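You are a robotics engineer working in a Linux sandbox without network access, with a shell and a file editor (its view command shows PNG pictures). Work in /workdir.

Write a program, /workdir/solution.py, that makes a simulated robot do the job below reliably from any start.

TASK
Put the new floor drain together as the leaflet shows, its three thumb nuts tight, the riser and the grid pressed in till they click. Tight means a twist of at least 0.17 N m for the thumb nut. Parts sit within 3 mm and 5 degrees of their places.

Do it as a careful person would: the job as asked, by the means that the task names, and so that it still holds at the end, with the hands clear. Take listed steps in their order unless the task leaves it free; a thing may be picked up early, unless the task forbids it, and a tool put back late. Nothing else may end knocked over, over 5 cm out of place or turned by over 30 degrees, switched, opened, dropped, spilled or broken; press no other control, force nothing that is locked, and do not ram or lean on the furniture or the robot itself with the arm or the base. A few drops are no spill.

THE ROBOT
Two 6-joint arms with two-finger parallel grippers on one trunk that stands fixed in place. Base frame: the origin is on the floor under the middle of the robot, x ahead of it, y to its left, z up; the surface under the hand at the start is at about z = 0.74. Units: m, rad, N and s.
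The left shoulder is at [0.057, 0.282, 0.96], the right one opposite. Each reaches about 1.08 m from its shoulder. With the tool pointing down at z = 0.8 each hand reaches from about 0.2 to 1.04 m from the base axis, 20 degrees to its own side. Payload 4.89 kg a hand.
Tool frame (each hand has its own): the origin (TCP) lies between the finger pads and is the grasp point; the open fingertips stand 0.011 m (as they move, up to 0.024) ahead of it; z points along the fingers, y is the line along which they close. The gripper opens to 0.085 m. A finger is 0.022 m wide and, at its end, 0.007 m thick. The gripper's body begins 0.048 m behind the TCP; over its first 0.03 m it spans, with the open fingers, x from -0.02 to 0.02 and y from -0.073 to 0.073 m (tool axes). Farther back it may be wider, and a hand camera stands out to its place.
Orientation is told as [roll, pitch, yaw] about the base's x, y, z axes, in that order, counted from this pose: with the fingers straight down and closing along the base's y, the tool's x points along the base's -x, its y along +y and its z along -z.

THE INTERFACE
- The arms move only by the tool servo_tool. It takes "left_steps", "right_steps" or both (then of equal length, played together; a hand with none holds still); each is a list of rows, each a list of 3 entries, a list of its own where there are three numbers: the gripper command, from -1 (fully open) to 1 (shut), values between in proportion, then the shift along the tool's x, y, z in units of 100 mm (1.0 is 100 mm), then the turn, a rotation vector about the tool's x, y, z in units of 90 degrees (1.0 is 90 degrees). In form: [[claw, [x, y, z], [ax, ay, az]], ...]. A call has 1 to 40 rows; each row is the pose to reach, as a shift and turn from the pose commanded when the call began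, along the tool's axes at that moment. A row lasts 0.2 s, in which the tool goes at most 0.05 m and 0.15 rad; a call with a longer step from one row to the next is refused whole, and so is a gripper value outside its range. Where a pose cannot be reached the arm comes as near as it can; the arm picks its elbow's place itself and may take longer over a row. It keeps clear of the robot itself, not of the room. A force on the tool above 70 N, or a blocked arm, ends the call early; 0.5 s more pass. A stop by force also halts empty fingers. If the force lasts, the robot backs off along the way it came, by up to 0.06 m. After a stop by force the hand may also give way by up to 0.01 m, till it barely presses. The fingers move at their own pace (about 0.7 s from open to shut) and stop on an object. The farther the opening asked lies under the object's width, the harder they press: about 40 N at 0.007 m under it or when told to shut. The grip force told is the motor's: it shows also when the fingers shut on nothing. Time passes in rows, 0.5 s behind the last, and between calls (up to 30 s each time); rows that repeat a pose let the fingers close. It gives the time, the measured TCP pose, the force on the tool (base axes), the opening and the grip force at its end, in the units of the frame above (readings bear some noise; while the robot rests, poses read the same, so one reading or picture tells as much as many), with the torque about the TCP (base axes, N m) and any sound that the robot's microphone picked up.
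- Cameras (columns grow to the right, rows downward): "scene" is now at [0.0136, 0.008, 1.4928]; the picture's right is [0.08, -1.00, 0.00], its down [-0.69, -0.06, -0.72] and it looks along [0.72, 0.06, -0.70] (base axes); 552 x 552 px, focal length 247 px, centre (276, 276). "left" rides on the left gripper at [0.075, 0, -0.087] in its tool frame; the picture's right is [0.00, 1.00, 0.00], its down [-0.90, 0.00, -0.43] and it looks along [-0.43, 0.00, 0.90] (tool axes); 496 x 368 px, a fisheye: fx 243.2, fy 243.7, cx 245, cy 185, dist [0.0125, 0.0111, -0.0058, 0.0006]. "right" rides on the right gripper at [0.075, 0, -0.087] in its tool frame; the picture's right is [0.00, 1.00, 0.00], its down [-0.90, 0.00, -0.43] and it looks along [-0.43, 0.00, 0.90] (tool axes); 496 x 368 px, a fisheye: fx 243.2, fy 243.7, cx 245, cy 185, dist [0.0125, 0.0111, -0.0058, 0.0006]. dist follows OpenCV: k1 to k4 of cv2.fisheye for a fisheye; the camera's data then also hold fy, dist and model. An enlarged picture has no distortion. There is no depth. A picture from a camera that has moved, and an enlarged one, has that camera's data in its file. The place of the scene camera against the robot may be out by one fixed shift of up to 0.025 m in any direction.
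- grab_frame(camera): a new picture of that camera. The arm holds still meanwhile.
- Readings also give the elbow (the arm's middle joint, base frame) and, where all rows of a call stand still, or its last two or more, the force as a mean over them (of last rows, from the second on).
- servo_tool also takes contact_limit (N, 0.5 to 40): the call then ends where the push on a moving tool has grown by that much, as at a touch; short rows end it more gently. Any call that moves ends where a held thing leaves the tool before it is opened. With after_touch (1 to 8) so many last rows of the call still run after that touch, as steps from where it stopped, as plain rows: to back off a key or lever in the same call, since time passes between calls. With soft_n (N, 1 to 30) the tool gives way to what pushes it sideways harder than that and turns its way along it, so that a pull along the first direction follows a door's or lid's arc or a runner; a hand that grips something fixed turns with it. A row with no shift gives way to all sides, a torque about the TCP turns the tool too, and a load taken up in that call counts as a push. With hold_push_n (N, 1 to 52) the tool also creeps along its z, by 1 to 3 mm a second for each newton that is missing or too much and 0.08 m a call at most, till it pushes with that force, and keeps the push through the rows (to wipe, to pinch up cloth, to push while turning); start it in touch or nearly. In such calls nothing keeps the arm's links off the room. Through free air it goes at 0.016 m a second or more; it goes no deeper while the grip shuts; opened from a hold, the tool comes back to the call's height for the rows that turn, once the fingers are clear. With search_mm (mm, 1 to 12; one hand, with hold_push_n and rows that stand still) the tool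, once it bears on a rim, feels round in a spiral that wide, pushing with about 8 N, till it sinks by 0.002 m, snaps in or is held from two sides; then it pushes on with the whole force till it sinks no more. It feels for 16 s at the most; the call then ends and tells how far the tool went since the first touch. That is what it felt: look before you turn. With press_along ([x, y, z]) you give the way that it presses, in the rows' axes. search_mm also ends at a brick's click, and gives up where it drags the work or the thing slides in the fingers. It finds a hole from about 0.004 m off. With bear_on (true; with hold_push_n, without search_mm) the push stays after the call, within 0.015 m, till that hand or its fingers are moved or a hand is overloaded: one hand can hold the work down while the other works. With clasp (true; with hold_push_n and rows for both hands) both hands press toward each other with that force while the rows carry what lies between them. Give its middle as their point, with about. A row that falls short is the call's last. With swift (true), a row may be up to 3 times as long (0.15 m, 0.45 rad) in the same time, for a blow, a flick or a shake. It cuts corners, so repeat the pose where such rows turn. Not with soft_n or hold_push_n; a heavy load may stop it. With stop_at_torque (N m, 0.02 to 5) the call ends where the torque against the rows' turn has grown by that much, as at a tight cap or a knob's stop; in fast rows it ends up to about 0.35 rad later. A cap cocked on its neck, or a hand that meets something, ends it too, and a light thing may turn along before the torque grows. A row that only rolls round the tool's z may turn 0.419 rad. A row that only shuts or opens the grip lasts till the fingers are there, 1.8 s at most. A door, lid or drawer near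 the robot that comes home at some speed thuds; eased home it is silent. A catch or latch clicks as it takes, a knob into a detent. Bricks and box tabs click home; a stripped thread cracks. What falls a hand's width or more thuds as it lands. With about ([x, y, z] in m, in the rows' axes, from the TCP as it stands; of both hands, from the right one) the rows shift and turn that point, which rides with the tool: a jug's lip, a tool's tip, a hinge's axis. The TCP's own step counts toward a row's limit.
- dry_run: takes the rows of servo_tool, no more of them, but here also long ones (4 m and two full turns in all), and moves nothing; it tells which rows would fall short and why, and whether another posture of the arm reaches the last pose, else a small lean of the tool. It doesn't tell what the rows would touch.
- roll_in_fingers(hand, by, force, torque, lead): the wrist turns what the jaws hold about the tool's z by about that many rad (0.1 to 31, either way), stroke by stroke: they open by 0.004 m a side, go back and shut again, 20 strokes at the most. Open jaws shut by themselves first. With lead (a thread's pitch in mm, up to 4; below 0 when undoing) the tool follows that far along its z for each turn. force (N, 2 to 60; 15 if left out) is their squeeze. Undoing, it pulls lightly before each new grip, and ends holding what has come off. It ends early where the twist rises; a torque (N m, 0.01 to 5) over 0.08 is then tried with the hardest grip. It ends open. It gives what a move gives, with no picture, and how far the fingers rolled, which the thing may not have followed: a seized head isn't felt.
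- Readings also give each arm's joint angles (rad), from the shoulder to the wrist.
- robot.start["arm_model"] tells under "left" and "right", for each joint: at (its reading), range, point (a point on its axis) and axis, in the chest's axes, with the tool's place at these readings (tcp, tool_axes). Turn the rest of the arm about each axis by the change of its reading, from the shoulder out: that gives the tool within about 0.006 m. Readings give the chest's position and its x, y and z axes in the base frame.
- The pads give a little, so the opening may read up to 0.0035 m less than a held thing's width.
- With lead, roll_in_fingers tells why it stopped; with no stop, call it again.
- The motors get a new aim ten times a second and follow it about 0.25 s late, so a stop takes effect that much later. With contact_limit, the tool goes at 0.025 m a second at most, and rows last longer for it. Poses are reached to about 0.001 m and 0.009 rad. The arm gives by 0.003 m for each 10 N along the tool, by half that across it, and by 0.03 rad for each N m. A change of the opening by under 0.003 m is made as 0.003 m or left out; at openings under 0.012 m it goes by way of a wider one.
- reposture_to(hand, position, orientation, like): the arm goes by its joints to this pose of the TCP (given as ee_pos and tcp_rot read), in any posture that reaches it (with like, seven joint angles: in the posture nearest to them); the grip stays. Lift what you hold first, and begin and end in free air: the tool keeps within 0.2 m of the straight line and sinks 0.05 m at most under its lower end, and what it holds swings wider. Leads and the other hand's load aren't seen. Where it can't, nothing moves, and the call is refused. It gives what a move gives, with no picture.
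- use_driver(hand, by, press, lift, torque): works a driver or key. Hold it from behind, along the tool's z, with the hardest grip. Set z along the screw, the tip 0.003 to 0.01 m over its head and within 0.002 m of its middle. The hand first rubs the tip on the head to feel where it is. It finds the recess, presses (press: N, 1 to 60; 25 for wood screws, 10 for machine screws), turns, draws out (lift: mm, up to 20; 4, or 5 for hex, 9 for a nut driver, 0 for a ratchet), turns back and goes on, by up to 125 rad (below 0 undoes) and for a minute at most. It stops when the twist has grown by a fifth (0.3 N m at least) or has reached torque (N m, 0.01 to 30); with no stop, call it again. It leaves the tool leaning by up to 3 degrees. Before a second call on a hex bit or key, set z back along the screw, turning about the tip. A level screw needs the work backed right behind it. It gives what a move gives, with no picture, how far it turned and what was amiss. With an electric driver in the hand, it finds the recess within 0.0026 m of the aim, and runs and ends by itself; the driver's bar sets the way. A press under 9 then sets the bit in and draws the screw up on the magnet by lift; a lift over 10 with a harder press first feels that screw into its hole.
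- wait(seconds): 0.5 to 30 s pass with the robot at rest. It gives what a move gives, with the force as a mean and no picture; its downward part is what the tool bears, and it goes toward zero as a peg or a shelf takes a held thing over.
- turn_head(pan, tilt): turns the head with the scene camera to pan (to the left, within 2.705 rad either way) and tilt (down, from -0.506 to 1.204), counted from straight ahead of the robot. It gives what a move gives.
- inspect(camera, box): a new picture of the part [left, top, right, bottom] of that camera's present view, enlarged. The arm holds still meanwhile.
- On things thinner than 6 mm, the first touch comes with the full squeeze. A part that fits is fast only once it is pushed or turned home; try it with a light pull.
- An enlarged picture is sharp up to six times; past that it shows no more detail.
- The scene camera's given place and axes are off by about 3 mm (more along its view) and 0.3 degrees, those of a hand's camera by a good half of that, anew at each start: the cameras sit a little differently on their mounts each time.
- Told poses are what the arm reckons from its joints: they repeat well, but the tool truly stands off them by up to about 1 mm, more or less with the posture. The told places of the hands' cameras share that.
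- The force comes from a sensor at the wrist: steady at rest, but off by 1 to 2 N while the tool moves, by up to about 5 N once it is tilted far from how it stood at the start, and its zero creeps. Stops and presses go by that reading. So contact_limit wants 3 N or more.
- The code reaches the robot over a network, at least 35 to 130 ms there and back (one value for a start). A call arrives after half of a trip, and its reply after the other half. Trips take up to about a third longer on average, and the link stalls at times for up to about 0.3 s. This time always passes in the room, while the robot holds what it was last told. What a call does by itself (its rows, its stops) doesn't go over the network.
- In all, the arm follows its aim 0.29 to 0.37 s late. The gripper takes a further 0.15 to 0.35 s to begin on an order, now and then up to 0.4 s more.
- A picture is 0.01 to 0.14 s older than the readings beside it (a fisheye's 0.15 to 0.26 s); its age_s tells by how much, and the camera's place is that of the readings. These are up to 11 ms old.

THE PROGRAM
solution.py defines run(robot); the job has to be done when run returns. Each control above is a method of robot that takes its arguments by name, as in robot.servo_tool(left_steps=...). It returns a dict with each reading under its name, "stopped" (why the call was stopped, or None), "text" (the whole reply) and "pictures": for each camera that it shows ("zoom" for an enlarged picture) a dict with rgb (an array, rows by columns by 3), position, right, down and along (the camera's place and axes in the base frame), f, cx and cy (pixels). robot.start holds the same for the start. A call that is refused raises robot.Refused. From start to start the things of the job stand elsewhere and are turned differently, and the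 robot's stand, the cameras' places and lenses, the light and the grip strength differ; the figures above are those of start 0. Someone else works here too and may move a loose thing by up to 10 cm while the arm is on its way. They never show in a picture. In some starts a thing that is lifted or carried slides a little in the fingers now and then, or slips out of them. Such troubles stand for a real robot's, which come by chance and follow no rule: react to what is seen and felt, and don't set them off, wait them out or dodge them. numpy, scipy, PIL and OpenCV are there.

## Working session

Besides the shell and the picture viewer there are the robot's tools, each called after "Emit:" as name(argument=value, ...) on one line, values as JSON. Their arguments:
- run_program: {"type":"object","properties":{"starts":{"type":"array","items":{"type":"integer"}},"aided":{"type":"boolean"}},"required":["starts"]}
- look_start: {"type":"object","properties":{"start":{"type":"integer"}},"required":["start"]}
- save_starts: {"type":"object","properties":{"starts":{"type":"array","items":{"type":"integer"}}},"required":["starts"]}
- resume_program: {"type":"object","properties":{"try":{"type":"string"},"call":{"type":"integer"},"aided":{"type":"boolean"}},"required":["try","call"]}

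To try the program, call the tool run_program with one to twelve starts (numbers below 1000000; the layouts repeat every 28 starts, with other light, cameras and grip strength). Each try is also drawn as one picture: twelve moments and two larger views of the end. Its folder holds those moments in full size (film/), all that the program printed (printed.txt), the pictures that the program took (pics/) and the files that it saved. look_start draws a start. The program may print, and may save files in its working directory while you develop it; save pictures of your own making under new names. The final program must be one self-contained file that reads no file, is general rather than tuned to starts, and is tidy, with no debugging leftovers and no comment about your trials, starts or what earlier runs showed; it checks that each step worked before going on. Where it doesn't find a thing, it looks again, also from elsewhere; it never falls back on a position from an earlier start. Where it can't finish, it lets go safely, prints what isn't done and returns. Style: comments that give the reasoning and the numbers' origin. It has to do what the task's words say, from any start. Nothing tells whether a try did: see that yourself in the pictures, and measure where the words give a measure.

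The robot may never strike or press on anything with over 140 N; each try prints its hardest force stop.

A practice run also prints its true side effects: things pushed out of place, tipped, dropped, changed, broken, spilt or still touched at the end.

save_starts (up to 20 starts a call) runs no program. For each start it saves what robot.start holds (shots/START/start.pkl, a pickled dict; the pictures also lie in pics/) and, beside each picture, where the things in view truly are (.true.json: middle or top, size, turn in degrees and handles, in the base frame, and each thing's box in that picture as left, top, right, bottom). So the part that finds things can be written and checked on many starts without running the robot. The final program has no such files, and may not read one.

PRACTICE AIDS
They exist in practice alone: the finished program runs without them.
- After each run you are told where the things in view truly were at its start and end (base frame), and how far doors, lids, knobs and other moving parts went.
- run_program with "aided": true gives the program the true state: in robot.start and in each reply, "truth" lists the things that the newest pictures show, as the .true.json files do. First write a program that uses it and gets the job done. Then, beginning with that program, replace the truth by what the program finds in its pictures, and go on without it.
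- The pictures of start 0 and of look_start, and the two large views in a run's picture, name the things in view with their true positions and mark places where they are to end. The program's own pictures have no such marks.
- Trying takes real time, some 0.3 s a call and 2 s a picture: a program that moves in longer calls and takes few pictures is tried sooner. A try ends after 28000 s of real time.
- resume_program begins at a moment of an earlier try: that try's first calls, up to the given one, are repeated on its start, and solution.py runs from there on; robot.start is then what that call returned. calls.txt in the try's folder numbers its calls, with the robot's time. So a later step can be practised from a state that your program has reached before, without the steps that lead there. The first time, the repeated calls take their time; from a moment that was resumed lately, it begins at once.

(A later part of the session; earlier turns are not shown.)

```bash
cd /workdir; cat src/p3*.py src/p4*.py
```

```text
class Mishap(Exception):
    """A step went wrong; it is begun again after a fresh look."""


class GiveUp(Exception):
    """The job cannot be finished."""


HAND_DOWN = np.diag([-1.0, 1.0, -1.0])
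OPEN = 0.085


def hand_axes(yaw, lean=np.zeros(3)):
    """Fingers down, turned by yaw about the vertical, then leant by a level rotation vector."""
    return turn(lean) @ turn(yaw * UP) @ HAND_DOWN


class Link:
    """Calls the robot's controls and keeps the latest readings."""

    def __init__(self, robot):
        self.robot, self.readings = robot, dict(robot.start)

    def __call__(self, control, **arguments):
        try:
            reply = getattr(self.robot, control)(**arguments)
        except self.robot.Refused as refusal:
            raise Mishap(f'{control} was refused: {refusal}') from None
        self.readings.update(reply)
        return reply


class Arm:
    STRETCH = 0.808

    def __init__(self, link, name, side):
        self.link, self.name, self.side = link, name, side
        self.base = np.array([0.06, 0.42 * side, 0.96])
        self.claw = -1.0
        self.load = None
        self.hold = None
        self.lens = link.readings['pictures'][name]
        axes = np.transpose([self.lens[axis] for axis in ('right', 'down', 'along')])
        self.mount = self.tool.inverse() * Pose(self.lens['position'], axes)
        self.offset = np.zeros(3)
        self.white = None

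    def read(self, what):
        return np.array(self.link.readings[f'{self.name}_{what}'])

    @property
    def tool(self):
        return Pose(self.read('ee_pos'), Rotation.from_euler('xyz', self.read('tcp_rot')).as_matrix() @ HAND_DOWN)

    @property
    def opening(self):
        return float(self.read('width'))

    def wrist(self, tool):
        """The azimuth of the arm's plane and the middle of the first wrist joint."""
        way = tool.p - 0.2422 * tool.z - self.base
        azimuth = np.arctan2(way[1], way[0]) + self.side * np.arcsin(min(0.134 / np.hypot(*way[:2]), 1))
        return azimuth, self.base + way - 0.0998 * unit(np.cross(tool.z, heading(azimuth + np.pi / 2)))

    def stretch(self, tool):
        azimuth, joint = self.wrist(tool)
        return np.hypot((joint - self.base) @ heading(azimuth), joint[2] - self.base[2])

    def within_reach(self, tool):
        while self.stretch(tool) > self.STRETCH and apart(tool.p, self.base) > 0.5:
            tool += -0.003 * heading(self.wrist(tool)[0])
        return tool

    def bearing(self, tool):
        """The tool's yaw, within half a turn of the arm's azimuth, and its lean."""
        lean = np.cross(-UP, tool.z)
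        lean *= np.arccos(np.clip(-tool.z[2], -1, 1)) / max(np.linalg.norm(lean), 1e-9)
        azimuth = self.wrist(tool)[0]
        return azimuth + wrap(Pose(tool.p, turn(-lean) @ tool.R @ HAND_DOWN).yaw - azimuth), lean

    def twist(self, tool):
        return self.bearing(tool)[0] - self.wrist(tool)[0]

    def balls(self, tool, opening):
        """Balls (x, y, z, radius) that fill the hand and the wrist; the first four are the fingertips."""
        tip, half = fingertip(opening), opening / 2
        hand = np.array([*[(x, s * (half + 0.0035), tip - 0.004, 0.005) for x in (-0.007, 0.007) for s in (1, -1)],
                         *[(0, s * y, z, r) for s in (1, -1) for y, z, r in (
                             (half + 0.005, tip - 0.024, 0.011), (half + 0.012, tip - 0.048, 0.017),
                             (0.032 + half / 2, -0.064, 0.020))],
                         (0.075, 0, -0.087, 0.024), (0.05, 0, -0.11, 0.02),
                         (0, 0, -0.085, 0.04), (0, 0, -0.14, 0.042), (0, 0, -0.19, 0.05), (0, 0, -0.25, 0.055)])
        hand[:, :3] = tool.outward(hand[:, :3])
        azimuth, joint = self.wrist(tool)
        outer = self.side * heading(azimuth + np.pi / 2)
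        return np.vstack([hand, *([*(joint + shift * outer), 0.055] for shift in (0, 0.065, 0.13))])

    def row(self, step=Pose((0, 0, 0))):
        return [self.claw, (step.p * 10).tolist(), (Rotation.from_matrix(step.R).as_rotvec() * 2 / np.pi).tolist()]

    def aim_fingers(self, opening):
        self.claw = float(np.clip(1 - 2 * opening / OPEN, -1, 1))

    def play(self, rows, **options):
        reply = self.link('servo_tool', **{f'{self.name}_steps': rows}, **options)
        if self.load and self.opening < self.load.grip.width - 0.005:
            part, self.load = self.load, None
            raise Mishap(f'the {part.name} slipped out of the fingers')
        return reply

    def set_fingers(self, opening):
        self.aim_fingers(opening)
        self.play([self.row()])

    def move(self, goal, touch=None, settle=0, pace=0.045):
        """Goes straight to the goal; with touch (N) slowly, and returns whether something stopped it."""
        while True:
            here = self.tool
            (yaw, lean), (goal_yaw, goal_lean) = self.bearing(here), self.bearing(goal)
            angle = abs(goal_yaw - yaw) + np.linalg.norm(goal_lean - lean)
            count = int(max(np.linalg.norm(goal.p - here.p) / pace, angle / 0.14)) + 1
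            rows = [self.row(here.inverse() * Pose(here.p + share * (goal.p - here.p), hand_axes(
                yaw + share * (goal_yaw - yaw), lean + share * (goal_lean - lean))))
                for share in np.arange(1, min(count, 21) + 1) / count]
            stopped = self.play(rows + rows[-1:] * settle, **({'contact_limit': touch} if touch else {}))['stopped']
            if stopped and not touch:
                raise Mishap(f'the {self.name} hand was stopped: {stopped}')
            if stopped or count <= 21:
                return bool(stopped)

    def roll(self, angle, opening, **options):
        """Sets the fingers, then turns about the tool's z; forward it follows the 1 mm thread."""
        self.aim_fingers(opening)
        count = int(abs(angle) / 0.41) + 1
        return self.play([[self.claw, [0, 0, max(a, 0) / (2 * np.pi) * 0.01], [0, 0, a * 2 / np.pi]]
                          for a in np.linspace(0, angle, count + 1).tolist()], **options)

    def camera(self, tool, opening=None, screens=()):
        """What the camera would have in view from this pose of the tool."""
        held = [(self.load, tool * self.hold)] if self.load else []
        return Camera(self.lens, tool * self.mount + tool.R @ self.offset, tool,
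                      self.opening if opening is None else opening, [*screens, *held])

    def look(self, part=None, pose=None, screens=()):
        """A picture: the whole view, or enlarged round a part at a pose."""
        if part is None:
            picture = self.link('grab_frame', camera=self.name)['pictures'][self.name]
        else:
            rim = (part.radius + 0.014) * heading(around(24))
            u, v = self.camera(self.tool).pixels(pose.outward(np.vstack([rim, rim + part.height * UP])))
            rows, columns = self.lens['rgb'].shape[:2]
            box = [int(np.clip(u.min(), 0, columns - 40)), int(np.clip(v.min(), 0, rows - 40)),
                   int(np.clip(u.max(), 40, columns)), int(np.clip(v.max(), 40, rows))]
            picture = self.link('inspect', camera=self.name, box=box)['pictures']['zoom']
        if self.white is None:
            self.white = np.median(picture['rgb'][60:200, 120:380], (0, 1))
        held = [(self.load, self.tool * self.hold)] if self.load and part is not self.load else []
        return View(picture, self.white, self.offset, self.tool, self.opening, [*screens, *held])


class Thing:
    """A loose part on the table."""

    def __init__(self, part, pose):
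        self.part, self.pose = part, pose


def clearance(balls, posts):
    """The least gap between balls (x, y, z, radius) and posts (x, y, top, radius) that stand on the table."""
    beside = np.maximum(apart(balls[:, None], posts) - posts[:, 3], 0)
    above = np.maximum(balls[:, None, 2] - posts[:, 2], 0)
    return np.min(np.hypot(beside, above) - balls[:, 3:], initial=1.0)


def grips(part, pose, leans):
    """Poses of the tool that hold the part: round its middle, or by its wall with one finger inside."""
    grip = part.grip
    for angle in around(24):
        for hand in ((1, -1) if grip.radius else (1,)):
            for lean in leans:
                axes = hand_axes(angle + hand * np.pi / 2, lean * heading(angle))
                sink = min(grip.sink, (grip.middle - grip.floor - 0.011 * abs(np.sin(lean))) / np.cos(lean))
                pad = grip.radius * heading(angle) + grip.middle * UP
                yield pose * Pose(pad + (sink - fingertip(grip.width)) * axes[:, 2], axes)


def burden(arm, tool, opening, posts):
    """How unwelcome a pose of the hand is; infinite if it is out of reach or something is in the way."""
    stretch, twist = max(arm.stretch(tool), arm.stretch(tool + 0.03 * UP)), abs(arm.twist(tool))
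    if stretch > arm.STRETCH or twist > 2.7:
        return np.inf
    balls = arm.balls(tool, opening)
    gap = min(clearance(balls, posts), np.min(balls[6:, 2] - balls[6:, 3]) - TABLE)
    if gap < 0.002:
        return np.inf
    return 6 * tool.tilt + 0.2 * twist + 20 * max(stretch - 0.78, 0) + 0.02 / min(gap, 0.025)


def best_of(options, cost):
    """The option that costs least, or None if each costs infinitely much."""
    costs = [cost(option) for option in options]
    return options[int(np.argmin(costs))] if costs and np.isfinite(min(costs)) else None
```

```bash
cd /workdir; cat src/p5*.py; cat dev/debug.py
```

```text
LEVEL = (0.01, 0.01, 0.002, 1e-4, 1e-4, 1e-4)
ON_TABLE = (0.01, 0.01, 1e-4, 1e-4, 1e-4, 1e-4)
FREE = (0.01, 0.01, 0.01, 0.1, 0.1, 1e-4)
ORDER = (CUP, SEAL, RING, NUT, NUT, NUT, RISER, SIEVE, GRID)
REST = 0.012


class Job:
    def __init__(self, robot):
        self.link = Link(robot)
        self.arms = [Arm(self.link, 'left', 1), Arm(self.link, 'right', -1)]
        self.pot = None
        self.leaflet = None
        self.loose = []
        self.rests = []
        self.room = None
        self.calibrated = False
        self.leader = self.arms[0]
        self.fitted = []
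        self.nuts = []
        self.tight = []

    # ---- What stands where

    def seat(self, part, stud=0):
        shift = STUD_CIRCLE * heading(STUDS[stud]) if part is NUT else 0
        return self.pot * Pose(shift + part.seat * UP)

    def built(self, but=None):
        """The parts of the drain so far, with their poses."""
        parts = [(part, self.seat(part)) for part in (POT, *self.fitted) if part is not NUT]
        return [(part, pose) for part, pose in parts + [(NUT, self.seat(NUT, stud)) for stud in self.nuts]
                if part is not but]

    def posts(self, drain=True, but=None):
        """Everything on the table as upright cylinders: x, y, top, radius."""
        posts = [(*thing.pose.p[:2], thing.pose.p[2] + thing.part.height, thing.part.radius)
                 for thing in self.loose if thing is not but]
        posts += [(*place[:2], TABLE + REST, 0.085) for place in self.rests
                  if but is None or apart(place, but.pose.p) > 0.085]
        if self.leaflet:
            face = self.leaflet.outward(leaflet_face(np.linspace(-0.2, 0.2, 17), np.linspace(0.04, 0.29, 6)[:, None]))
            posts += [(*point, 0.025) for point in face + 0.01 * self.leaflet.x]
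        if drain:
            posts += [(*pose.p[:2], pose.p[2] + part.height, part.radius) for part, pose in self.built()]
            posts += [(*self.pot.outward(0.078 * heading(0.0))[:2], TABLE + 0.048, 0.025), *self.studs()]
        return np.reshape(posts, (-1, 4))

    def studs(self):
        return np.array([(*self.seat(NUT, stud).p[:2], *((TABLE + 0.092, 0.012) if stud in self.nuts
                                                         else (TABLE + STUD_TOP, 0.003))) for stud in range(3)])

    def skyline(self):
        """A height that clears all that stands on the table, the leaflet aside."""
        return TABLE + (0.115 if RISER in self.fitted else 0.095)

    @property
    def landmark(self):
        """The part that shows best where the drain stands."""
        return RING if RING in self.fitted else POT

    # ---- Moving about

    def other(self, arm):
        return self.arms[arm is self.arms[0]]

    def above(self, arm, tool, extra=0.0):
        """The pose raised till the hand and its load clear the skyline."""
        balls = arm.balls(tool, 0.0)
        lowest = np.min(balls[:, 2] - balls[:, 3])
        if arm.load:
            held = tool * arm.hold
            lowest = min(lowest, held.p[2] - arm.load.radius * np.sin(held.tilt))
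        return arm.within_reach(tool + max(self.skyline() + 0.01 + extra - lowest, 0) * UP)

    def travel(self, arm, goal, opening=None, settle=0):
        """Up, then over to the goal or to above it."""
        raised = self.above(arm, arm.tool)
        if raised.p[2] > arm.tool.p[2] + 0.004:
            arm.move(raised)
        if opening is not None:
            arm.aim_fingers(opening)
        goal = self.above(arm, goal)
        arm.move(goal, settle=settle)
        if np.linalg.norm(arm.tool.p - goal.p) > 0.01:
            raise Mishap(f'the {arm.name} hand fell short of its goal')

    def home(self, arm):
        return Pose([0.55, 0.42 * arm.side, 1.0], hand_axes(0))

    def park(self, arm):
        if np.linalg.norm(arm.tool.p - self.home(arm).p) > 0.02:
            self.travel(arm, self.home(arm), OPEN)

    def engage(self, arm):
        """Gives this arm the table."""
        self.leader = arm
        self.park(self.other(arm))
        return arm

    def nearest_arm(self, place):
        return min(self.arms, key=lambda arm: apart(arm.base, place))

    # ---- Looking

    def spot(self, views, part, middle, reach, count=1):
        """The best fits of the part in whole views."""
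        fits = [view.fit(part, place, ON_TABLE, 0.01) for view in views for place in view.find(part, middle, reach)]
        found = []
        for pose, quality in sorted(fits, key=lambda fit: -fit[1]):
            on_leaflet = self.leaflet and (lambda x, y, z: x > 0 and abs(y) < 0.3)(*self.leaflet.inward(pose.p))
            if quality > 0.5 and not on_leaflet and all(apart(pose.p, other.p) > 0.02 for other in found):
                found.append(pose)
        return found[:count]

    def survey(self):
        """Finds the drain and all loose parts from high above."""
        missing = [part for part in ORDER]
        for part in self.fitted:
            missing.remove(part)
        views = []
        for arm in self.arms:
            self.travel(arm, Pose([0.76, 0.2 * arm.side, 1.18], hand_axes(0)), OPEN, settle=1)
        for arm in self.arms:
            views.append(arm.look())
            arm.move(Pose([0.78, 0.2 * arm.side, 1.18], hand_axes(0, np.array([0, -0.22, 0]))), settle=1)
            views.append(arm.look())
        self.leaflet = find_leaflet(views)
        middle = np.array([0.8, 0, TABLE])
        for pose in self.spot(views, self.landmark, middle + self.landmark.seat * UP, 0.6):
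            self.pot = Pose([*pose.p[:2], TABLE], self.pot.R if self.pot else np.eye(3))
        if self.pot is None:
            raise Mishap('the pot is not to be seen')
        for view in views:
            view.screens.append((Part('drain', ((0, 0.078, 0.05, 0.06), (0, 0.05, 0, 0.06))), self.pot))
        self.loose = []
        for part in dict.fromkeys(missing):
            rise = REST if part in (SEAL, RING) else 0
            self.loose += [Thing(part, pose) for pose in self.spot(views, part, middle + rise * UP, 0.6, missing.count(part))]
        if self.room is None:
            self.rests = [thing.pose.p for thing in self.loose if thing.part in (SEAL, RING)]
            self.room = cv2.convexHull(np.float32([thing.pose.p[:2] for thing in self.loose] + [self.pot.p[:2]]))

    def sight(self, arm, part, pose, spread=LEVEL, screens=()):
        """Measures a part that is expected at the pose; returns its pose and the enlarged view."""
        for _ in range(2):
            view = arm.look(part, pose, screens)
            found, quality = view.fit(part, pose, spread, 0.006)
            if quality > 0.5 and apart(found.p, pose.p) < 0.014:
                return found, view
            places = self.spot([arm.look(screens=screens)], part, pose.p, 0.14, 3 if part is NUT else 1)
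            if not places:
                break
            pose = Pose(min(places, key=lambda place: apart(place.p, pose.p)).p, pose.R)
        raise Mishap(f'the {part.name} is not where it was')

    def sight_drain(self, arm):
        """Measures the drain's place and turn from where the hand is."""
        mark = self.landmark
        screens = [(part, pose) for part, pose in self.built() if part is RISER or part is NUT]
        pose, view = self.sight(arm, mark, self.seat(mark), screens=screens)
        pot = pose + -mark.seat * UP
        view.screens = [screen for screen in view.screens if screen[0] is not NUT]
        free = [stud for stud in range(3) if stud not in self.nuts]
        if free:
            turned, strength = view.align_pins(pot, STUD_TOP - 0.001, 0.003, 0.016 if mark is POT else 0.005, free)
        else:
            turned, strength = view.align_pins(pot, 0.0862, 0.012, 0)
        if strength > 0.35 + 0.1 * len(free):
            pot = turned
        elif arm.load and apart(pot.p, self.pot.p) > 0.003:
            self.pot = pot
            raise Mishap('the pot has moved and its studs are hidden')
        self.pot = Pose(pot.p, turn(pot.yaw * UP))
        return view

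    def vantage(self, arm, tool):
        """A pose of the hand near the given one from which the drain's rim and studs show past the load."""
        rim = self.pot.outward(0.082 * heading(around(36)) + 0.06 * UP)
        studs = np.vstack([self.studs()[:, :3] + 0.006 * way for way in (*heading(around(4)), -2 * UP)])
        posts, screens = self.posts(), [(part, pose) for part, pose in self.built() if part is RISER]

        def cost(option):
            if clearance(arm.balls(option, OPEN), posts) < 0.005:
                return np.inf
            camera = arm.camera(option, screens=screens)
            return (np.linalg.norm(option.p - tool.p) - 0.5 * min(camera.shows(rim).mean(), 0.9)
                    - 0.3 * camera.shows(studs).mean())

        shifts = np.arange(-0.15, 0.16, 0.03)
        return best_of([self.above(arm, tool + [x, y, 0], rise) for x in shifts for y in shifts
                        for rise in (0, 0.05)], cost) or tool

    def over_drain(self, arm, yaw=0.0):
        """Takes the empty hand over the drain and measures it."""
        tool = Pose(self.pot.p + 0.17 * UP, hand_axes(0))
        tool = Pose(tool.p, hand_axes(arm.wrist(tool)[0] + yaw))
        self.travel(arm, self.above(arm, tool + 0.02 * tool.x, 0.04), OPEN, settle=1)
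        return self.sight_drain(arm)

    def calibrate(self):
        """Finds how far each camera sits off its told place, and which way the outlet points."""
        views = []
        for arm in self.arms:
            self.engage(arm)
            turns, places = [], []
            for yaw in (1.8, 0, -1.8):
                views.append(self.over_drain(arm, yaw * arm.side))
                turns.append(arm.tool.R)
                places.append(views[-1].fit(POT, self.pot, FREE[:3] + LEVEL[3:], 0.002)[0].p - TABLE * UP)
            system = np.vstack([np.hstack([-R, np.eye(3)[:, :2]]) for R in turns])
            solution = np.linalg.lstsq(system, np.concatenate(places), rcond=None)[0]
            if np.abs(system @ solution - np.concatenate(places)).max() > 0.0015:
                raise Mishap('the pot moved while it was measured')
            arm.offset = arm.offset + solution[:3]
            self.pot = Pose([*solution[3:], TABLE], self.pot.R)
        self.pot = max((self.pot.spun(angle) for angle in around(3)),
                       key=lambda pot: sum(view.outlet_strength(pot) for view in views))
        self.calibrated = True

    # ---- Picking up and putting down

    def plan_grip(self, thing, arms, posts):
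        """The arm and the tool's pose for taking the thing, as upright as the reach allows."""
        part = thing.part
        for lean in (0, 0.12, 0.2, 0.27, 0.4, 0.5, 0.6, 0.7, 0.8, 0.9, 1.0):
            options = [(arm, tool) for tool in grips(part, thing.pose, {lean, -lean}) for arm in arms]
            best = best_of(options, lambda option: burden(*option, part.grip.width + 0.016, posts)
                           + 2 * apart(option[0].base, option[1].p))
            if best:
                return best
        raise Mishap(f'there is no way to take hold of the {part.name}')

    def pick(self, thing, arms):
        """Takes the thing and returns the arm that holds it."""
        part = thing.part
        arm, tool = self.plan_grip(thing, arms, self.posts(but=thing))
        for _ in range(4):
            self.travel(self.engage(arm), tool, OPEN, settle=1)
            expected = thing.pose
            thing.pose, view = self.sight(arm, part, expected, FREE[:3] + LEVEL[3:] if part in (SEAL, RING) else LEVEL)
            if part is RING:
                thing.pose = view.align_pins(thing.pose, 0.008, 0.0035, 0)[0]
            if part is GRID:
                thing.pose = view.align_bars(thing.pose)
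            if apart(expected.p, thing.pose.p) < 0.012:
                self.grasp(arm, part, thing.pose, tool + (thing.pose.p - expected.p))
                self.loose.remove(thing)
                return arm
            arm, tool = self.plan_grip(thing, arms, self.posts(but=thing))
        raise Mishap(f'the {part.name} does not stay put')

    def grasp(self, arm, part, pose, tool):
        arm.aim_fingers(part.grip.width + 0.016)
        arm.move(arm.within_reach(tool + max(min(0.035, arm.tool.p[2] - tool.p[2]), 0.02) * UP))
        arm.move(tool, touch=5)
        if np.linalg.norm(arm.tool.p - tool.p) > 0.002:
            raise Mishap(f'the fingers met something on their way to the {part.name}')
        arm.set_fingers(0)
        if not -0.004 < arm.opening - part.grip.width < 0.003:
            raise Mishap(f'the fingers missed the {part.name}')
        arm.load, arm.hold = part, tool.inverse() * pose + (arm.tool.inward(tool.p) * [1, 0, 1])

    def release(self, arm):
        part, arm.load = arm.load, None
        arm.set_fingers(part.grip.width + (0.005 if part is CUP else 0.009))

    def check_hold(self, arm):
        """Measures how the load sits in the fingers; returns whether that is now known well enough."""
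        part, expected = arm.load, arm.tool * arm.hold
        view = arm.look(part, expected)
        spread = ON_TABLE if part is NUT else (0.005, 0.005, 0.005, 0.05, 0.05, 1e-4)
        pose, quality = view.fit(part, expected, spread, 0.005)
        if quality < 0.4:
            return False
        if part is RING:
            pose = view.align_pins(pose, 0.008, 0.0035, 0)[0]
        if part is NUT and apart(pose.p, arm.tool.p) > 0.0015:
            return False
        arm.hold = arm.tool.inverse() * pose
        return True

    def placings(self, arm, target, turns):
        """Poses of the tool that bring its load to the target, turned in any of so many ways."""
        return [target.spun(angle) * arm.hold.inverse() for angle in around(turns)]

    def set_down(self, arm, takers):
        """Puts the load on a free spot of the table that one of the takers reaches with the hand upright."""
        part, posts, start = arm.load, self.posts(), (arm.tool * arm.hold).p
        spots = []
        for x in np.arange(0.5, 1.0, 0.02):
            for y in np.arange(-0.5, 0.5, 0.02):
                place = np.array([x, y, TABLE])
                gap = np.min(apart(posts, place) - posts[:, 3]) - part.radius
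                if (gap > 0.015 and cv2.pointPolygonTest(self.room, (x, y), False) > 0
                        and min(apart(taker.base, place) for taker in takers) < 0.87):
                    spots.append((apart(place, start) - 6 * min(gap, 0.06), place))
        for _, place in sorted(spots, key=lambda spot: spot[0])[:60]:
            tool = best_of(self.placings(arm, Pose(place), 24), lambda tool: burden(arm, tool, part.grip.width + 0.01, posts))
            if tool:
                self.travel(arm, tool)
                arm.move(tool + 0.02 * UP)
                arm.move(tool + -0.004 * UP, touch=4)
                self.loose.append(Thing(part, Pose(place)))
                self.release(arm)
                return self.loose[-1]
        raise GiveUp(f'there is no free spot for the {part.name}')
< truncated lines 310-359 >
...tools, lambda tool: burden(arm, tool, part.grip.width + 0.009, posts))

    def line_up(self, arm, stud):
        """Measures load and drain from one place near the seat, so that the camera's errors cancel."""
        tool = self.plan_fit(arm, stud)
        if tool:
            self.travel(arm, self.vantage(arm, self.above(arm, tool)), settle=1)
            if self.check_hold(arm):
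                self.sight_drain(arm)
                return self.plan_fit(arm, stud)

    def lower(self, arm, tool):
        """Lowers the load onto its seat; returns whether it got there."""
        entry, slack = {CUP: (0.055, 0.002), SEAL: (0.019, 0.005), RING: (0.014, 0.004), NUT: (0.006, 0.008),
                        RISER: (0.055, 0.008), SIEVE: (0.036, 0.004), GRID: (0.006, 0.006)}[arm.load]
        self.travel(arm, tool)
        arm.move(tool + (entry + 0.006) * UP, settle=3)
        free = arm.read('wrist_force')[2]
        arm.move(tool + -0.004 * UP, touch=4)
        print('gap', round((arm.tool.p[2] - tool.p[2]) * 1e3, 1))
        return arm.tool.p[2] - tool.p[2] < slack and (arm.load is not NUT or self.catch_thread(arm, free))

    def bring(self, thing, stud=0):
        """Takes the thing to its seat; returns the arm, which still holds it."""
        part, arm = thing.part, None
        for _ in range(6):
            takers = [arm for arm in self.arms if self.can_fit(arm, part, stud)]
            if not takers:
                raise GiveUp(f'the seat of the {part.name} is out of reach')
            near = [arm for arm in takers if apart(arm.base, thing.pose.p) < 0.9 + part.grip.radius + 0.3 * part.lean]
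            arm = arm or self.pick(thing, near or self.arms)
            tool = arm in takers and self.line_up(arm, stud)
            if tool and self.lower(arm, tool):
                return arm
            if not tool or part is NUT:
                thing, arm = self.set_down(arm, takers), None
        raise Mishap(f'the {part.name} does not go onto its seat')

    def fit_part(self, part):
        arm = self.bring(self.find_loose(part))
        if part is GRID:
            self.press(arm)
        self.release(arm)
        self.fitted.append(part)
        if part is RISER:
            self.over_drain(arm)
            tool = Pose(self.seat(RISER).p + (RISER.height - fingertip(OPEN)) * UP, arm.tool.R)
            arm.move(tool + 0.01 * UP)
            arm.move(tool + -0.002 * UP, touch=5)
            self.press(arm)
        self.over_drain(arm)
        screens = [screen for screen in self.built(but=part) if screen[0] in (POT, RISER, RING)]
        pose, quality = arm.look(part, self.seat(part), screens).fit(CUP_RIM if part is CUP else part, self.seat(part), FREE, 0.004)
        print('seated', part.name, (pose.p - self.seat(part).p) * 1e3, round(np.degrees(pose.tilt), 1), round(quality, 2))

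    def press(self, arm):
        for force in (22, 32, 42):
            reply = arm.play([arm.row()] * 5, hold_push_n=force, press_along=(-UP @ arm.tool.R).tolist())
            if reply.get('heard'):
                return True
        return False

    def find_loose(self, part):
        things = [thing for thing in self.loose if thing.part is part]
        if not things:
            raise Mishap(f'no loose {part.name} is to be seen')
        return things[0]

    # ---- The thumb nuts

    def catch_thread(self, arm, free):
        """Turns the nut by one stroke; returns whether a light pull then shows that it holds."""
        arm.roll(arm.twist(arm.tool) + 2.75, 0.018, stop_at_torque=0.06)
        level = arm.tool
        arm.move(level + 0.004 * UP, settle=3)
        print('pull', round(free - arm.read('wrist_force')[2], 1))
        caught = free - arm.read('wrist_force')[2] > 1.0
        if caught:
            arm.move(level)
        return caught

    def start_nut(self):
        """Sets a nut on a free stud and runs it most of the way down."""
        self.find_loose(NUT)
        pairs = [(thing, stud) for thing in self.loose if thing.part is NUT for stud in range(3) if stud not in self.nuts]
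        thing, stud = min(pairs, key=lambda pair: min(
            max(apart(arm.base, pair[0].pose.p), 0.89) + max(apart(arm.base, self.seat(NUT, pair[1]).p), 0.89)
            for arm in self.arms) * 10 + apart(pair[0].pose.p, self.seat(NUT, pair[1]).p))
        arm = self.bring(thing, stud)
        arm.load = None
        self.fitted.append(NUT)
        self.nuts.append(stud)
        for _ in range(3):
            arm.roll(arm.twist(arm.tool) - 2.75, 0.034)
            if arm.roll(5.5, 0.019, stop_at_torque=0.06)['stopped']:
                break
        arm.set_fingers(0.034)

    def plan_steady(self, helper, worker, tool):
        """A pose in which the helper's fingertips bear on the ring, clear of the worker's turning hand."""
        home, hover = self.home(worker), tool + 0.04 * UP
        swept = np.vstack([worker.balls(Pose(tool.p, hand_axes(yaw)), 0.034) for yaw in around(16)]
                          + [worker.balls(Pose(home.p + share * (hover.p - home.p), hover.R), OPEN)
                             for share in np.linspace(0, 1, 12)])
        posts = np.vstack([self.posts(drain=False), self.studs()])

        def cost(option):
            balls = helper.balls(option, 0.02)
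            gap = np.min(np.linalg.norm(balls[:, None, :3] - swept[:, :3], axis=2) - balls[:, 3:] - swept[:, 3])
            return burden(helper, option, 0.02, posts) + (0.05 / min(gap, 0.05) if gap > 0.008 else np.inf)

        options = []
        for angle in around(24):
            contact = self.pot.outward(0.056 * heading(angle) + 0.069 * UP)
            for swing in (-0.9, -0.6, -0.3, 0, 0.3, 0.6, 0.9):
                for lean in (0.6, 0.75):
                    outward = self.pot.yaw + angle + swing
                    axes = hand_axes(outward + np.pi, lean * heading(outward + np.pi / 2))
                    options.append(Pose(contact - axes @ [0.011, 0, 0.024], axes))
        return best_of(options, cost)

    def tighten(self, stud):
        def nut_grip(arm, pose):
            tool = Pose(pose.p + (0.006 + fingertip(NUT.grip.width)) * UP, hand_axes(0))
            return Pose(tool.p, hand_axes(arm.wrist(tool)[0]))

        seat = self.seat(NUT, stud)
        for worker in sorted(self.arms, key=lambda arm: arm.side * (self.pot.p[1] - seat.p[1])):
            helper = self.other(worker)
            steady = self.can_fit(worker, NUT, stud) and self.plan_steady(helper, worker, nut_grip(worker, seat))
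            if steady:
                break
        else:
            raise GiveUp('the pot cannot be steadied')
        before = self.pot
        self.over_drain(self.engage(helper))
        if apart(self.seat(NUT, stud).p, seat.p) > 0.01:
            return
        steady = self.pot * before.inverse() * steady
        self.travel(helper, steady, 0.02)
        helper.move(steady + 0.008 * UP)
        helper.move(steady + -0.004 * UP, touch=4)
        helper.play([helper.row()] * 3, hold_push_n=12, bear_on=True, press_along=(-UP @ helper.tool.R).tolist())
        self.leader = worker
        self.travel(worker, nut_grip(worker, self.seat(NUT, stud)) + 0.04 * UP, 0.05, settle=1)
        pose, _ = self.sight(worker, NUT, self.seat(NUT, stud) + 0.002 * UP, FREE[:3] + LEVEL[3:])
        print('nut at', (pose.p - self.seat(NUT, stud).p) * 1e3)
        worker.aim_fingers(0.036)
        worker.move(nut_grip(worker, pose), touch=5)
        for _ in range(5):
            worker.roll(worker.twist(worker.tool) - 2.75, 0.034)
            zero = worker.read('wrist_torque')[2]
            if worker.roll(5.5, 0, stop_at_torque=0.13)['stopped']:
                break
        if worker.twist(worker.tool) < -0.5:
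            worker.roll(-3, 0.034)
        angle = 0.4
        for _ in range(8):
            worker.roll(angle, 0)
            torque = worker.read('wrist_torque')[2] - zero
            if torque > 0.25:
                break
            angle = np.clip((0.28 - torque) / 0.12, 0.15, 0.6)
        worker.set_fingers(0.036)
        self.tight.append(stud)
        worker.move(self.above(worker, worker.tool))
        worker.move(nut_grip(worker, seat) + 0.04 * UP)
        for arm in (worker, helper):
            self.park(arm)

    def work(self):
        """Does what remains of the job."""
        self.survey()
        if not self.calibrated:
            self.calibrate()
        while len(self.fitted) < len(ORDER):
            self.draw_drain_near()
            part = ORDER[len(self.fitted)]
            if part is NUT:
                self.start_nut()
            elif part is RISER and len(self.tight) < 3:
                self.tighten(min({0, 1, 2} - set(self.tight)))
            else:
                self.fit_part(part)
        for arm in self.arms:
            self.park(arm)

    def recover(self):
        """Frees both hands."""
        for arm in self.arms:
            if arm.load:
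                self.set_down(arm, self.arms)
            elif arm.read('finger_force') > 5:
                arm.set_fingers(min(arm.opening + 0.009, OPEN))
        for arm in (self.leader, self.other(self.leader)):
            self.park(arm)

    def run(self):
        for attempt in range(6):
            try:
                if attempt:
                    self.recover()
                return self.work()
            except Mishap as mishap:
                print(f'Looking afresh: {mishap}.')


def run(robot):
    Job(robot).run()


# ---------------- development only ----------------
import pickle as _pk, sys as _sys, traceback as _tb
np.set_printoptions(precision=1, suppress=True, linewidth=220)
_log = open('log.txt', 'w'); _L = [None]; _n = [0]
_print = print
def _say(*a):
    _print(*a, file=_log, flush=True)
def print(*a):
    t = _L[0].readings['time_s'] if _L[0] else 0
    _say('##', t, *a)
    if str(a[0]).startswith(('Look','Not','The')): _print(t, *a)
_LOUD = False
_call = Link.__call__
def _logged(self, control, **kw):
    _L[0] = self; _n[0] += 1
    r = _call(self, control, **kw)
    who = _sys._getframe(1); names = []
    while who and len(names) < 4:
        if who.f_code.co_name not in ('play', 'run', '_w', '<lambda>', '<module>'): names.append(who.f_code.co_name)
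        who = who.f_back
    if control == 'servo_tool':
        h = 'left' if 'left_steps' in kw else 'right'
        o = {k: v for k, v in kw.items() if 'steps' not in k and k != 'press_along'}
        _say(f"{_n[0]} t={r['time_s']} {h[0]} {'<'.join(names[:3])} p={r[h+'_ee_pos']} r={np.round(r[h+'_tcp_rot'],2).tolist()} F={r[h+'_wrist_force']} Mz={r[h+'_wrist_torque'][2]} w={r[h+'_width']} g={r[h+'_finger_force']}", o or '', 'STOP ' + r['stopped'][:150] if r['stopped'] else '', 'HEARD ' + str(r['heard']) if r.get('heard') else '')
    else:
        _say(f"{_n[0]} {control} {kw.get('camera')} {'<'.join(names[:3])}")
    return r
Link.__call__ = _logged
_fit = View.fit
def _logfit(self, part, pose, spread, search=0.008):
    out, q = _fit(self, part, pose, spread, search)
    if self.lens.get('model') != 'fisheye':
        tr = ''
        for t in (_L[0].readings.get('truth') or []):
            if part.name.split()[-1] == t['name'].split()[-1]:
                c = np.array(t['centre'])
                if part.name == 'pot': c = c - 0.011 * heading(np.radians(t['yaw'] + 90))
                e = (out.p + out.z * part.height / 2 - c) * 1e3 + (9 * UP if part.name == 'pot' else 0)
                if np.linalg.norm(e) < 40: tr = f"err {e} tilt {t['tilt']} yaw {t['yaw']}"
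        _say(f"   fit {part.name} q={q:.2f} p={np.round(out.p,4).tolist()} moved(tool)={(out.p-pose.p)@self.tool.R*1e3} tilt={np.degrees(out.tilt):.1f} {tr}")
        im = np.clip(255 * (self.lens['rgb'] / 255.) ** 0.7, 0, 255).astype(np.uint8)
        P = outline(part, out, self.eye)[0]; sh = self.shows(P)
        for u, v, s in zip(*self.pixels(P), sh):
            if abs(u) < 2000 and abs(v) < 2000: cv2.circle(im, (int(u), int(v)), 1, (255, 0, 0) if s else (0, 0, 255), -1)
        cv2.putText(im, f"{_n[0]} {part.name} {q:.2f}", (4, 20), 0, 0.7, (255, 255, 0), 2)
        cv2.imwrite(f'fit_{_n[0]:03d}.jpg', im[..., ::-1])
    return out, q
View.fit = _logfit
_pins = View.align_pins
def _logpins(self, pose, *a):
    out, k = _pins(self, pose, *a); _say(f"   pins yaw={np.degrees(out.yaw):.1f} turned={np.degrees(wrap(out.yaw-pose.yaw)):.1f} k={k:.2f}"); return out, k
View.align_pins = _logpins
def _trace(name):
    f = getattr(Job, name)
    def _w(self, *a, **k):
        print('>>', _n[0], name, *[getattr(x, 'name', getattr(getattr(x, 'part', None), 'name', x)) for x in a if not isinstance(x, (list, Pose))])
        if name in ('fit_part', 'start_nut', 'tighten', 'recover'): _save(self)
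        if name == 'survey' and _skip: return _skip.pop()
        r = f(self, *a, **k)
        if name == 'survey': print('pot', self.pot and np.round(self.pot.p, 3).tolist(), [(t.part.name, np.round(t.pose.p, 3).tolist()) for t in self.loose], self.leaflet and np.round(self.leaflet.p, 2).tolist())
        if name == 'calibrate': print('offsets', [a.offset * 1e3 for a in self.arms], np.degrees(self.pot.yaw))
        return r
    setattr(Job, name, _w)
for _name in 'survey calibrate fit_part start_nut tighten set_down pick recover'.split(): _trace(_name)
import json as _js
_skip = []
_PARTS = {p.name: p for p in (POT, *ORDER)}
def _enc(o):
    if isinstance(o, Pose): return {'P': [o.p.tolist(), o.R.tolist()]}
    if isinstance(o, Part): return {'part': o.name}
    if isinstance(o, Thing): return {'T': [o.part, o.pose]}
    if isinstance(o, np.ndarray): return {'A': o.tolist(), 'd': str(o.dtype)}
    if isinstance(o, np.generic): return o.item()
def _dec(d):
    if 'P' in d: return Pose(d['P'][0], np.array(d['P'][1]))
    if 'part' in d: return _PARTS[d['part']]
    if 'T' in d: return Thing(*d['T'])
    if 'A' in d: return np.array(d['A'], d['d'])
    return d
def _save(job):
    st = {k: v for k, v in vars(job).items() if k not in ('link', 'arms', 'leader')}
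    st['arms'] = [{k: getattr(a, k) for k in ('claw', 'load', 'hold', 'offset', 'white')} for a in job.arms]
    st['n'] = _n[0]; st['leader'] = job.arms.index(job.leader)
    _js.dump(st, open(f'state_{_n[0]:03d}.json', 'w'), default=_enc)
_init = Job.__init__
def _resumed(self, robot):
    if _STATE:
        robot.start['pictures'] = {h: robot.grab_frame(camera=h)['pictures'][h] for h in ('left', 'right')}
        robot.start.update({k: v for k, v in robot.wait(seconds=0.5).items() if k != 'pictures'})
    _init(self, robot)
    if _STATE:
        st = _js.loads(_STATE, object_hook=_dec)
        for a, d in zip(self.arms, st.pop('arms')): vars(a).update(d)
        _n[0] = st.pop('n') + 3
        st['leader'] = self.arms[st.get('leader', 0)]; vars(self).update(st); _skip.append(None)
Job.__init__ = _resumed
_run = run
def run(robot):
    try: _run(robot)
    except Exception:
        _say(_tb.format_exc()); _print(_tb.format_exc()[-200:])
```

```bash
cd /workdir; sed -n 305,365p src/p5_job.py; cat lg; cat dev/mask.py dev/mont.py; ls runs/021_start3 | head -80; ls runs/021_start3/pics | wc -l; nproc; free -g | head -2
```

```text
                arm.move(tool + -0.004 * UP, touch=4)
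                self.loose.append(Thing(part, Pose(place)))
                self.release(arm)
                return self.loose[-1]
        raise GiveUp(f'there is no free spot for the {part.name}')

    def draw_drain_near(self):
        """Slides the drain, no farther than needed, to where both hands reach it."""
        def shortfall(place):
            studs = self.studs()[:, :3] + place - self.pot.p
            return (sum(max(apart(arm.base, place) - 0.895, 0) for arm in self.arms)
                    + sum(max(min(apart(arm.base, stud) for arm in self.arms) - 0.895, 0) for stud in studs))

        def cost(shift):
            path = self.pot.p + np.linspace(0.1, 1, 10)[:, None] * shift
            bodies = np.vstack([np.hstack([path + way, np.full((10, 1), radius)])
                                for way, radius in ((0, 0.076), (0.078 * self.pot.x, 0.025))])
            gap = clearance(bodies, posts)
            return (np.linalg.norm(shift) + 8 * shortfall(self.pot.p + shift) + 2 * max(0.025 - gap, 0)
                    + (np.inf if gap < 0.006 else 0))

        if shortfall(self.pot.p) < 0.008:
            return
        posts, span = self.posts(drain=False), np.arange(-0.15, 0.151, 0.005)
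        shift = best_of([np.array([x, y, 0]) for x in span for y in span], cost)
        if shift is None or shortfall(self.pot.p + shift) > shortfall(self.pot.p) - 0.005:
            return
        arm = self.engage(self.nearest_arm(self.pot.p))
        self.over_drain(arm)
        part = RISER if RISER in self.fitted else POT
        handle = Thing(part, self.seat(part))
        _, tool = self.plan_grip(handle, [arm], np.vstack([posts, posts - [*shift, 0], self.studs()]))
        self.travel(arm, tool)
        self.grasp(arm, part, handle.pose, tool)
        arm.move(tool + shift + 0.001 * UP, pace=0.008)
        self.pot += shift
        self.release(arm)
        self.over_drain(arm)

    # ---- Fitting the parts

    def can_fit(self, arm, part, stud=0):
        """Whether the hand, upright, reaches the part's seat."""
        return any(arm.stretch(tool + 0.03 * UP) < arm.STRETCH for tool in grips(part, self.seat(part, stud), (0,)))

    def plan_fit(self, arm, stud):
        """The tool's pose that puts the load on its seat; None if it can't be fitted as it is held."""
        part = arm.load
        if arm.hold.tilt > part.lean + 0.06:
            return None
        tools = self.placings(arm, self.seat(part, stud), part.turns)
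        if part is NUT:
            return best_of(tools, lambda tool: abs(arm.twist(tool) - 2.6))
        posts = np.vstack([self.posts(drain=False), self.studs()])
        return best_of(tools, lambda tool: burden(arm, tool, part.grip.width + 0.009, posts))

    def line_up(self, arm, stud):
        """Measures load and drain from one place near the seat, so that the camera's errors cancel."""
        tool = self.plan_fit(arm, stud)
        if tool:
            self.travel(arm, self.vantage(arm, self.above(arm, tool)), settle=1)
#!/bin/bash
# lg run from to
sed -n "$2,$3p" /workdir/runs/$1*/log.txt | grep -v "inspect\|File \|~~~\|grab_fr" | sed -e 's/stopped in row \([0-9]*\) ([a-z ]*): //; s/the force on the tool changed[^H]*/touch /; s/-0\.0\([],]\)/0\1/g; s/\([[ ]\)0\.0\([],]\)/\10\2/g; s/, /,/g; s/contact_limit/cl/; s/ t=[0-9.]*//; s/<work.*run_code//; s/  */ /g' | cut -c1-${W:-200}
import json,sys
exec(open('src/p1_head.py').read()+open('src/p2_vision.py').read())
def loadpic(f):
    j=json.load(open(f.replace('.png','.json'))); j={k:(np.array(v) if isinstance(v,list) else v) for k,v in j.items()}; j['rgb']=cv2.imread(f)[...,::-1].copy(); return j
def toolof(p):
    ax=np.transpose([p['right'],p['down'],p['along']]); R=ax@np.transpose([[0,1,0],[-.903,0,-.43],[-.43,0,.903]]).T
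    return Pose(p['position']-R@[.075,0,-.087],R)
if __name__=='__main__':
  out=[]
  for f,op in zip(sys.argv[1::2],sys.argv[2::2]):
    p=loadpic(f); T=toolof(p); v=View(p,np.ones(3)*150,np.zeros(3),T,float(op))
    g=np.arange(-.4,.4,.003); P=T.outward(np.dstack([*np.meshgrid(g,g),np.full((len(g),)*2,.1)])).reshape(-1,3)
    im=p['rgb'][...,::-1].copy(); sh=v.shows(P)
    for u,w,s in zip(*v.pixels(P),sh):
        if not s and 0<u<im.shape[1] and 0<w<im.shape[0]: im[int(w),int(u)]=(0,0,255); im[int(w),int(u)-1]=(0,0,255)
    out.append(cv2.resize(im,(int(im.shape[1]*480/im.shape[0]),480)))
  cv2.imwrite('/tmp/m.jpg',np.hstack(out))
import sys,numpy as np
from PIL import Image
out,cols=sys.argv[1],int(sys.argv[2]); fs=sys.argv[3:]
import os
S=int(os.environ.get('S',496))
ims=[]
for f in fs:
    im=Image.open(f).convert('RGB'); im.thumbnail((S,S)); c=Image.new('RGB',(S,S)); c.paste(im,(0,0)); ims.append(np.array(c))
while len(ims)%cols: ims.append(ims[0]*0)
Image.fromarray(np.vstack([np.hstack(ims[i:i+cols]) for i in range(0,len(ims),cols)])).save(out)
calls.txt
film
film.png
fit_011.jpg
fit_013.jpg
fit_015.jpg
fit_018.jpg
fit_020.jpg
fit_022.jpg
fit_024.jpg
fit_030.jpg
fit_031.jpg
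fit_038.jpg
fit_039.jpg
fit_041.jpg
fit_047.jpg
fit_048.jpg
fit_055.jpg
fit_056.jpg
fit_059.jpg
fit_065.jpg
fit_066.jpg
fit_073.jpg
fit_074.jpg
fit_077.jpg
fit_084.jpg
fit_085.jpg
fit_102.jpg
fit_108.jpg
fit_109.jpg
fit_111.jpg
fit_128.jpg
fit_140.jpg
fit_146.jpg
fit_147.jpg
fit_149.jpg
fit_166.jpg
fit_172.jpg
fit_190.jpg
fit_196.jpg
fit_214.jpg
fit_220.jpg
fit_238.jpg
fit_244.jpg
fit_245.jpg
fit_252.jpg
fit_260.jpg
fit_261.jpg
fit_264.jpg
fit_270.jpg
fit_271.jpg
fit_278.jpg
fit_279.jpg
fit_282.jpg
fit_299.jpg
fit_305.jpg
fit_306.jpg
fit_315.jpg
fit_316.jpg
log.txt
pics
printed.txt
solution.py
state_022.json
state_039.json
state_056.json
state_074.json
state_098.json
state_124.json
state_162.json
state_188.json
state_212.json
state_236.json
state_261.json
state_279.json
state_286.json
state_296.json
138
2
               total        used        free      shared  buff/cache   available
Mem:               3           0           3           0           0           3
```

View /workdir/start0/pics/000_scene.png

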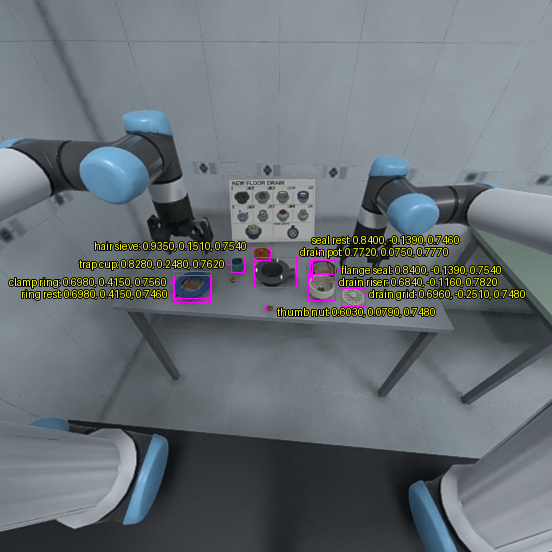

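View /workdir/runs/021_start3/film.png

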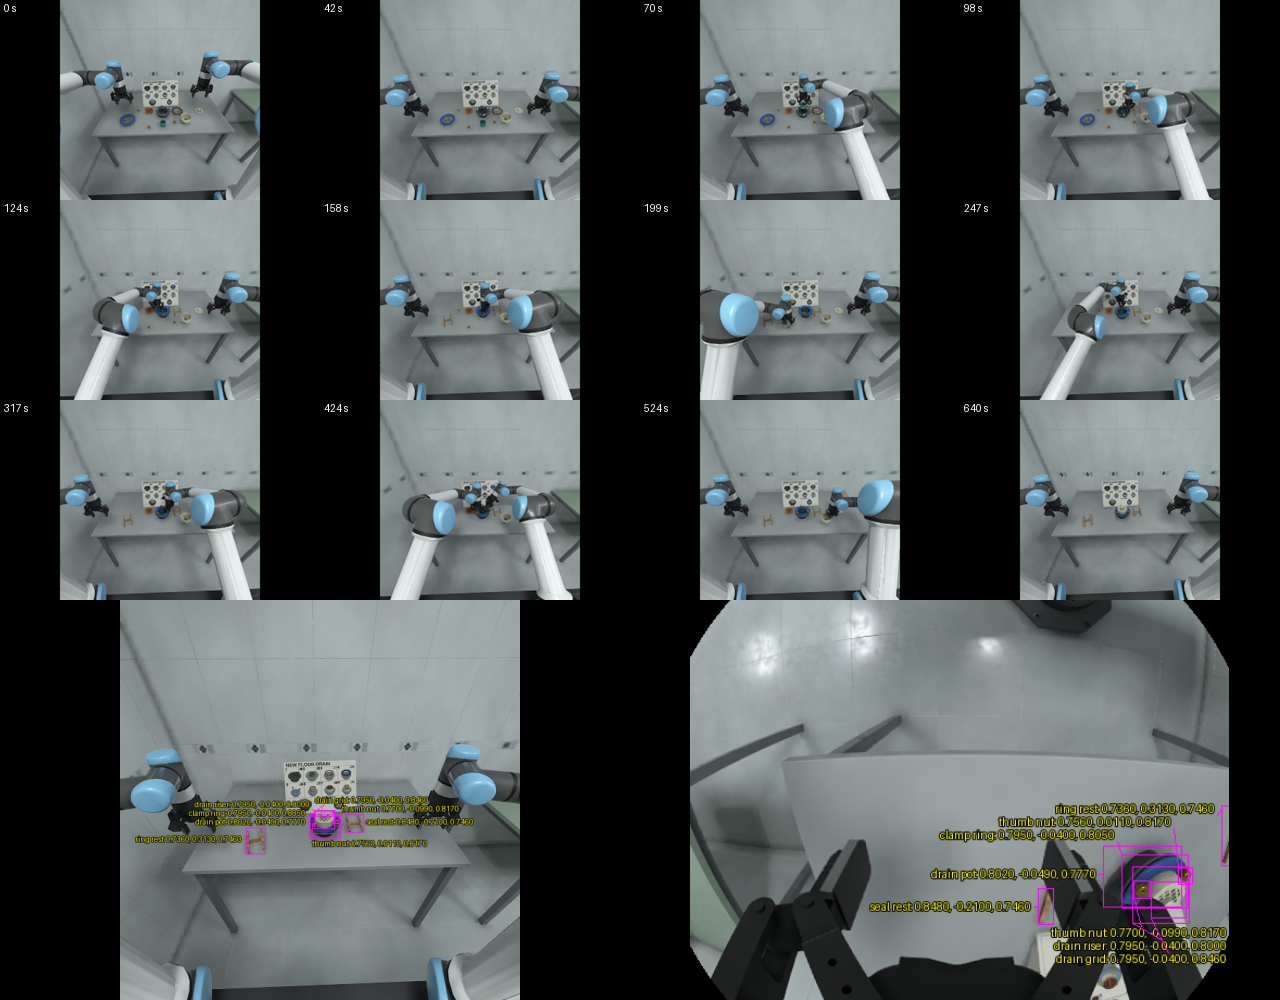

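```bash
cd /workdir; for r in runs/018* runs/019* runs/02*; do echo "== $r"; grep -h "Looking\|>> .* pick" $r/log.txt | cut -c1-110 | awk '{ if ($0 ~ /pick/) n++; else print } END {print n " picks"}'; done; ls runs/021_start3/pics | head -30 | tr '\n' ' '
```

```text
== runs/018_start0
1 picks
== runs/018_start3
5 picks
== runs/018_start4
4 picks
== runs/019_start3
2 picks
== runs/020_start0
4 picks
== runs/020_start1
## 71.1 Looking afresh: there is no way to take hold of the trap cup.
## 82.2 Looking afresh: there is no way to take hold of the trap cup.
## 108.6 Looking afresh: there is no way to take hold of the trap cup.
## 136.4 Looking afresh: there is no way to take hold of the trap cup.
5 picks
== runs/020_start3
4 picks
== runs/020_start4
## 43.8 Looking afresh: the pot is not where it was.
## 352.5 Looking afresh: the right hand fell short of its goal.
## 354.9 Looking afresh: the left hand was stopped: stopped in row 4 (right hand): the force on the tool passe
## 395.6 Looking afresh: the right hand fell short of its goal.
## 397.9 Looking afresh: the left hand was stopped: stopped in row 4 (left hand): the force on the tool passed
## 436.4 Looking afresh: the right hand fell short of its goal.
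6 picks
== runs/021_start0
## 99.9 Looking afresh: the seal slipped out of the fingers.
## 113.8 Looking afresh: no loose seal is to be seen.
## 139.9 Looking afresh: no loose seal is to be seen.
## 166.7 Looking afresh: no loose seal is to be seen.
## 193.2 Looking afresh: no loose seal is to be seen.
## 219.5 Looking afresh: no loose seal is to be seen.
2 picks
== runs/021_start1
## 71.2 Looking afresh: there is no way to take hold of the trap cup.
## 287.6 Looking afresh: the thumb nut slipped out of the fingers.
## 443.0 Looking afresh: the fingers missed the thumb nut.
## 468.7 Looking afresh: the thumb nut is not where it was.
## 492.8 Looking afresh: the thumb nut is not where it was.
## 516.2 Looking afresh: the thumb nut is not where it was.
18 picks
== runs/021_start3
## 589.5 Looking afresh: the grid slipped out of the fingers.
11 picks
== runs/021_start4
## 115.0 Looking afresh: the clamp ring slipped out of the fingers.
## 157.3 Looking afresh: the clamp ring slipped out of the fingers.
## 190.8 Looking afresh: the clamp ring is not where it was.
## 223.2 Looking afresh: the clamp ring is not where it was.
## 255.0 Looking afresh: the clamp ring is not where it was.
## 286.9 Looking afresh: the clamp ring is not where it was.
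8 picks
000_left.json 000_left.png 000_right.json 000_right.png 000_scene.json 000_scene.png 003_left.json 003_left.png 006_left.json 006_left.png 007_right.json 007_right.png 009_right.json 009_right.png 013_zoom.json 013_zoom.png 016_zoom.json 016_zoom.png 018_zoom.json 018_zoom.png 022_zoom.json 022_zoom.png 025_zoom.json 025_zoom.png 027_zoom.json 027_zoom.png 030_zoom.json 030_zoom.png 037_zoom.json 037_zoom.png 
```

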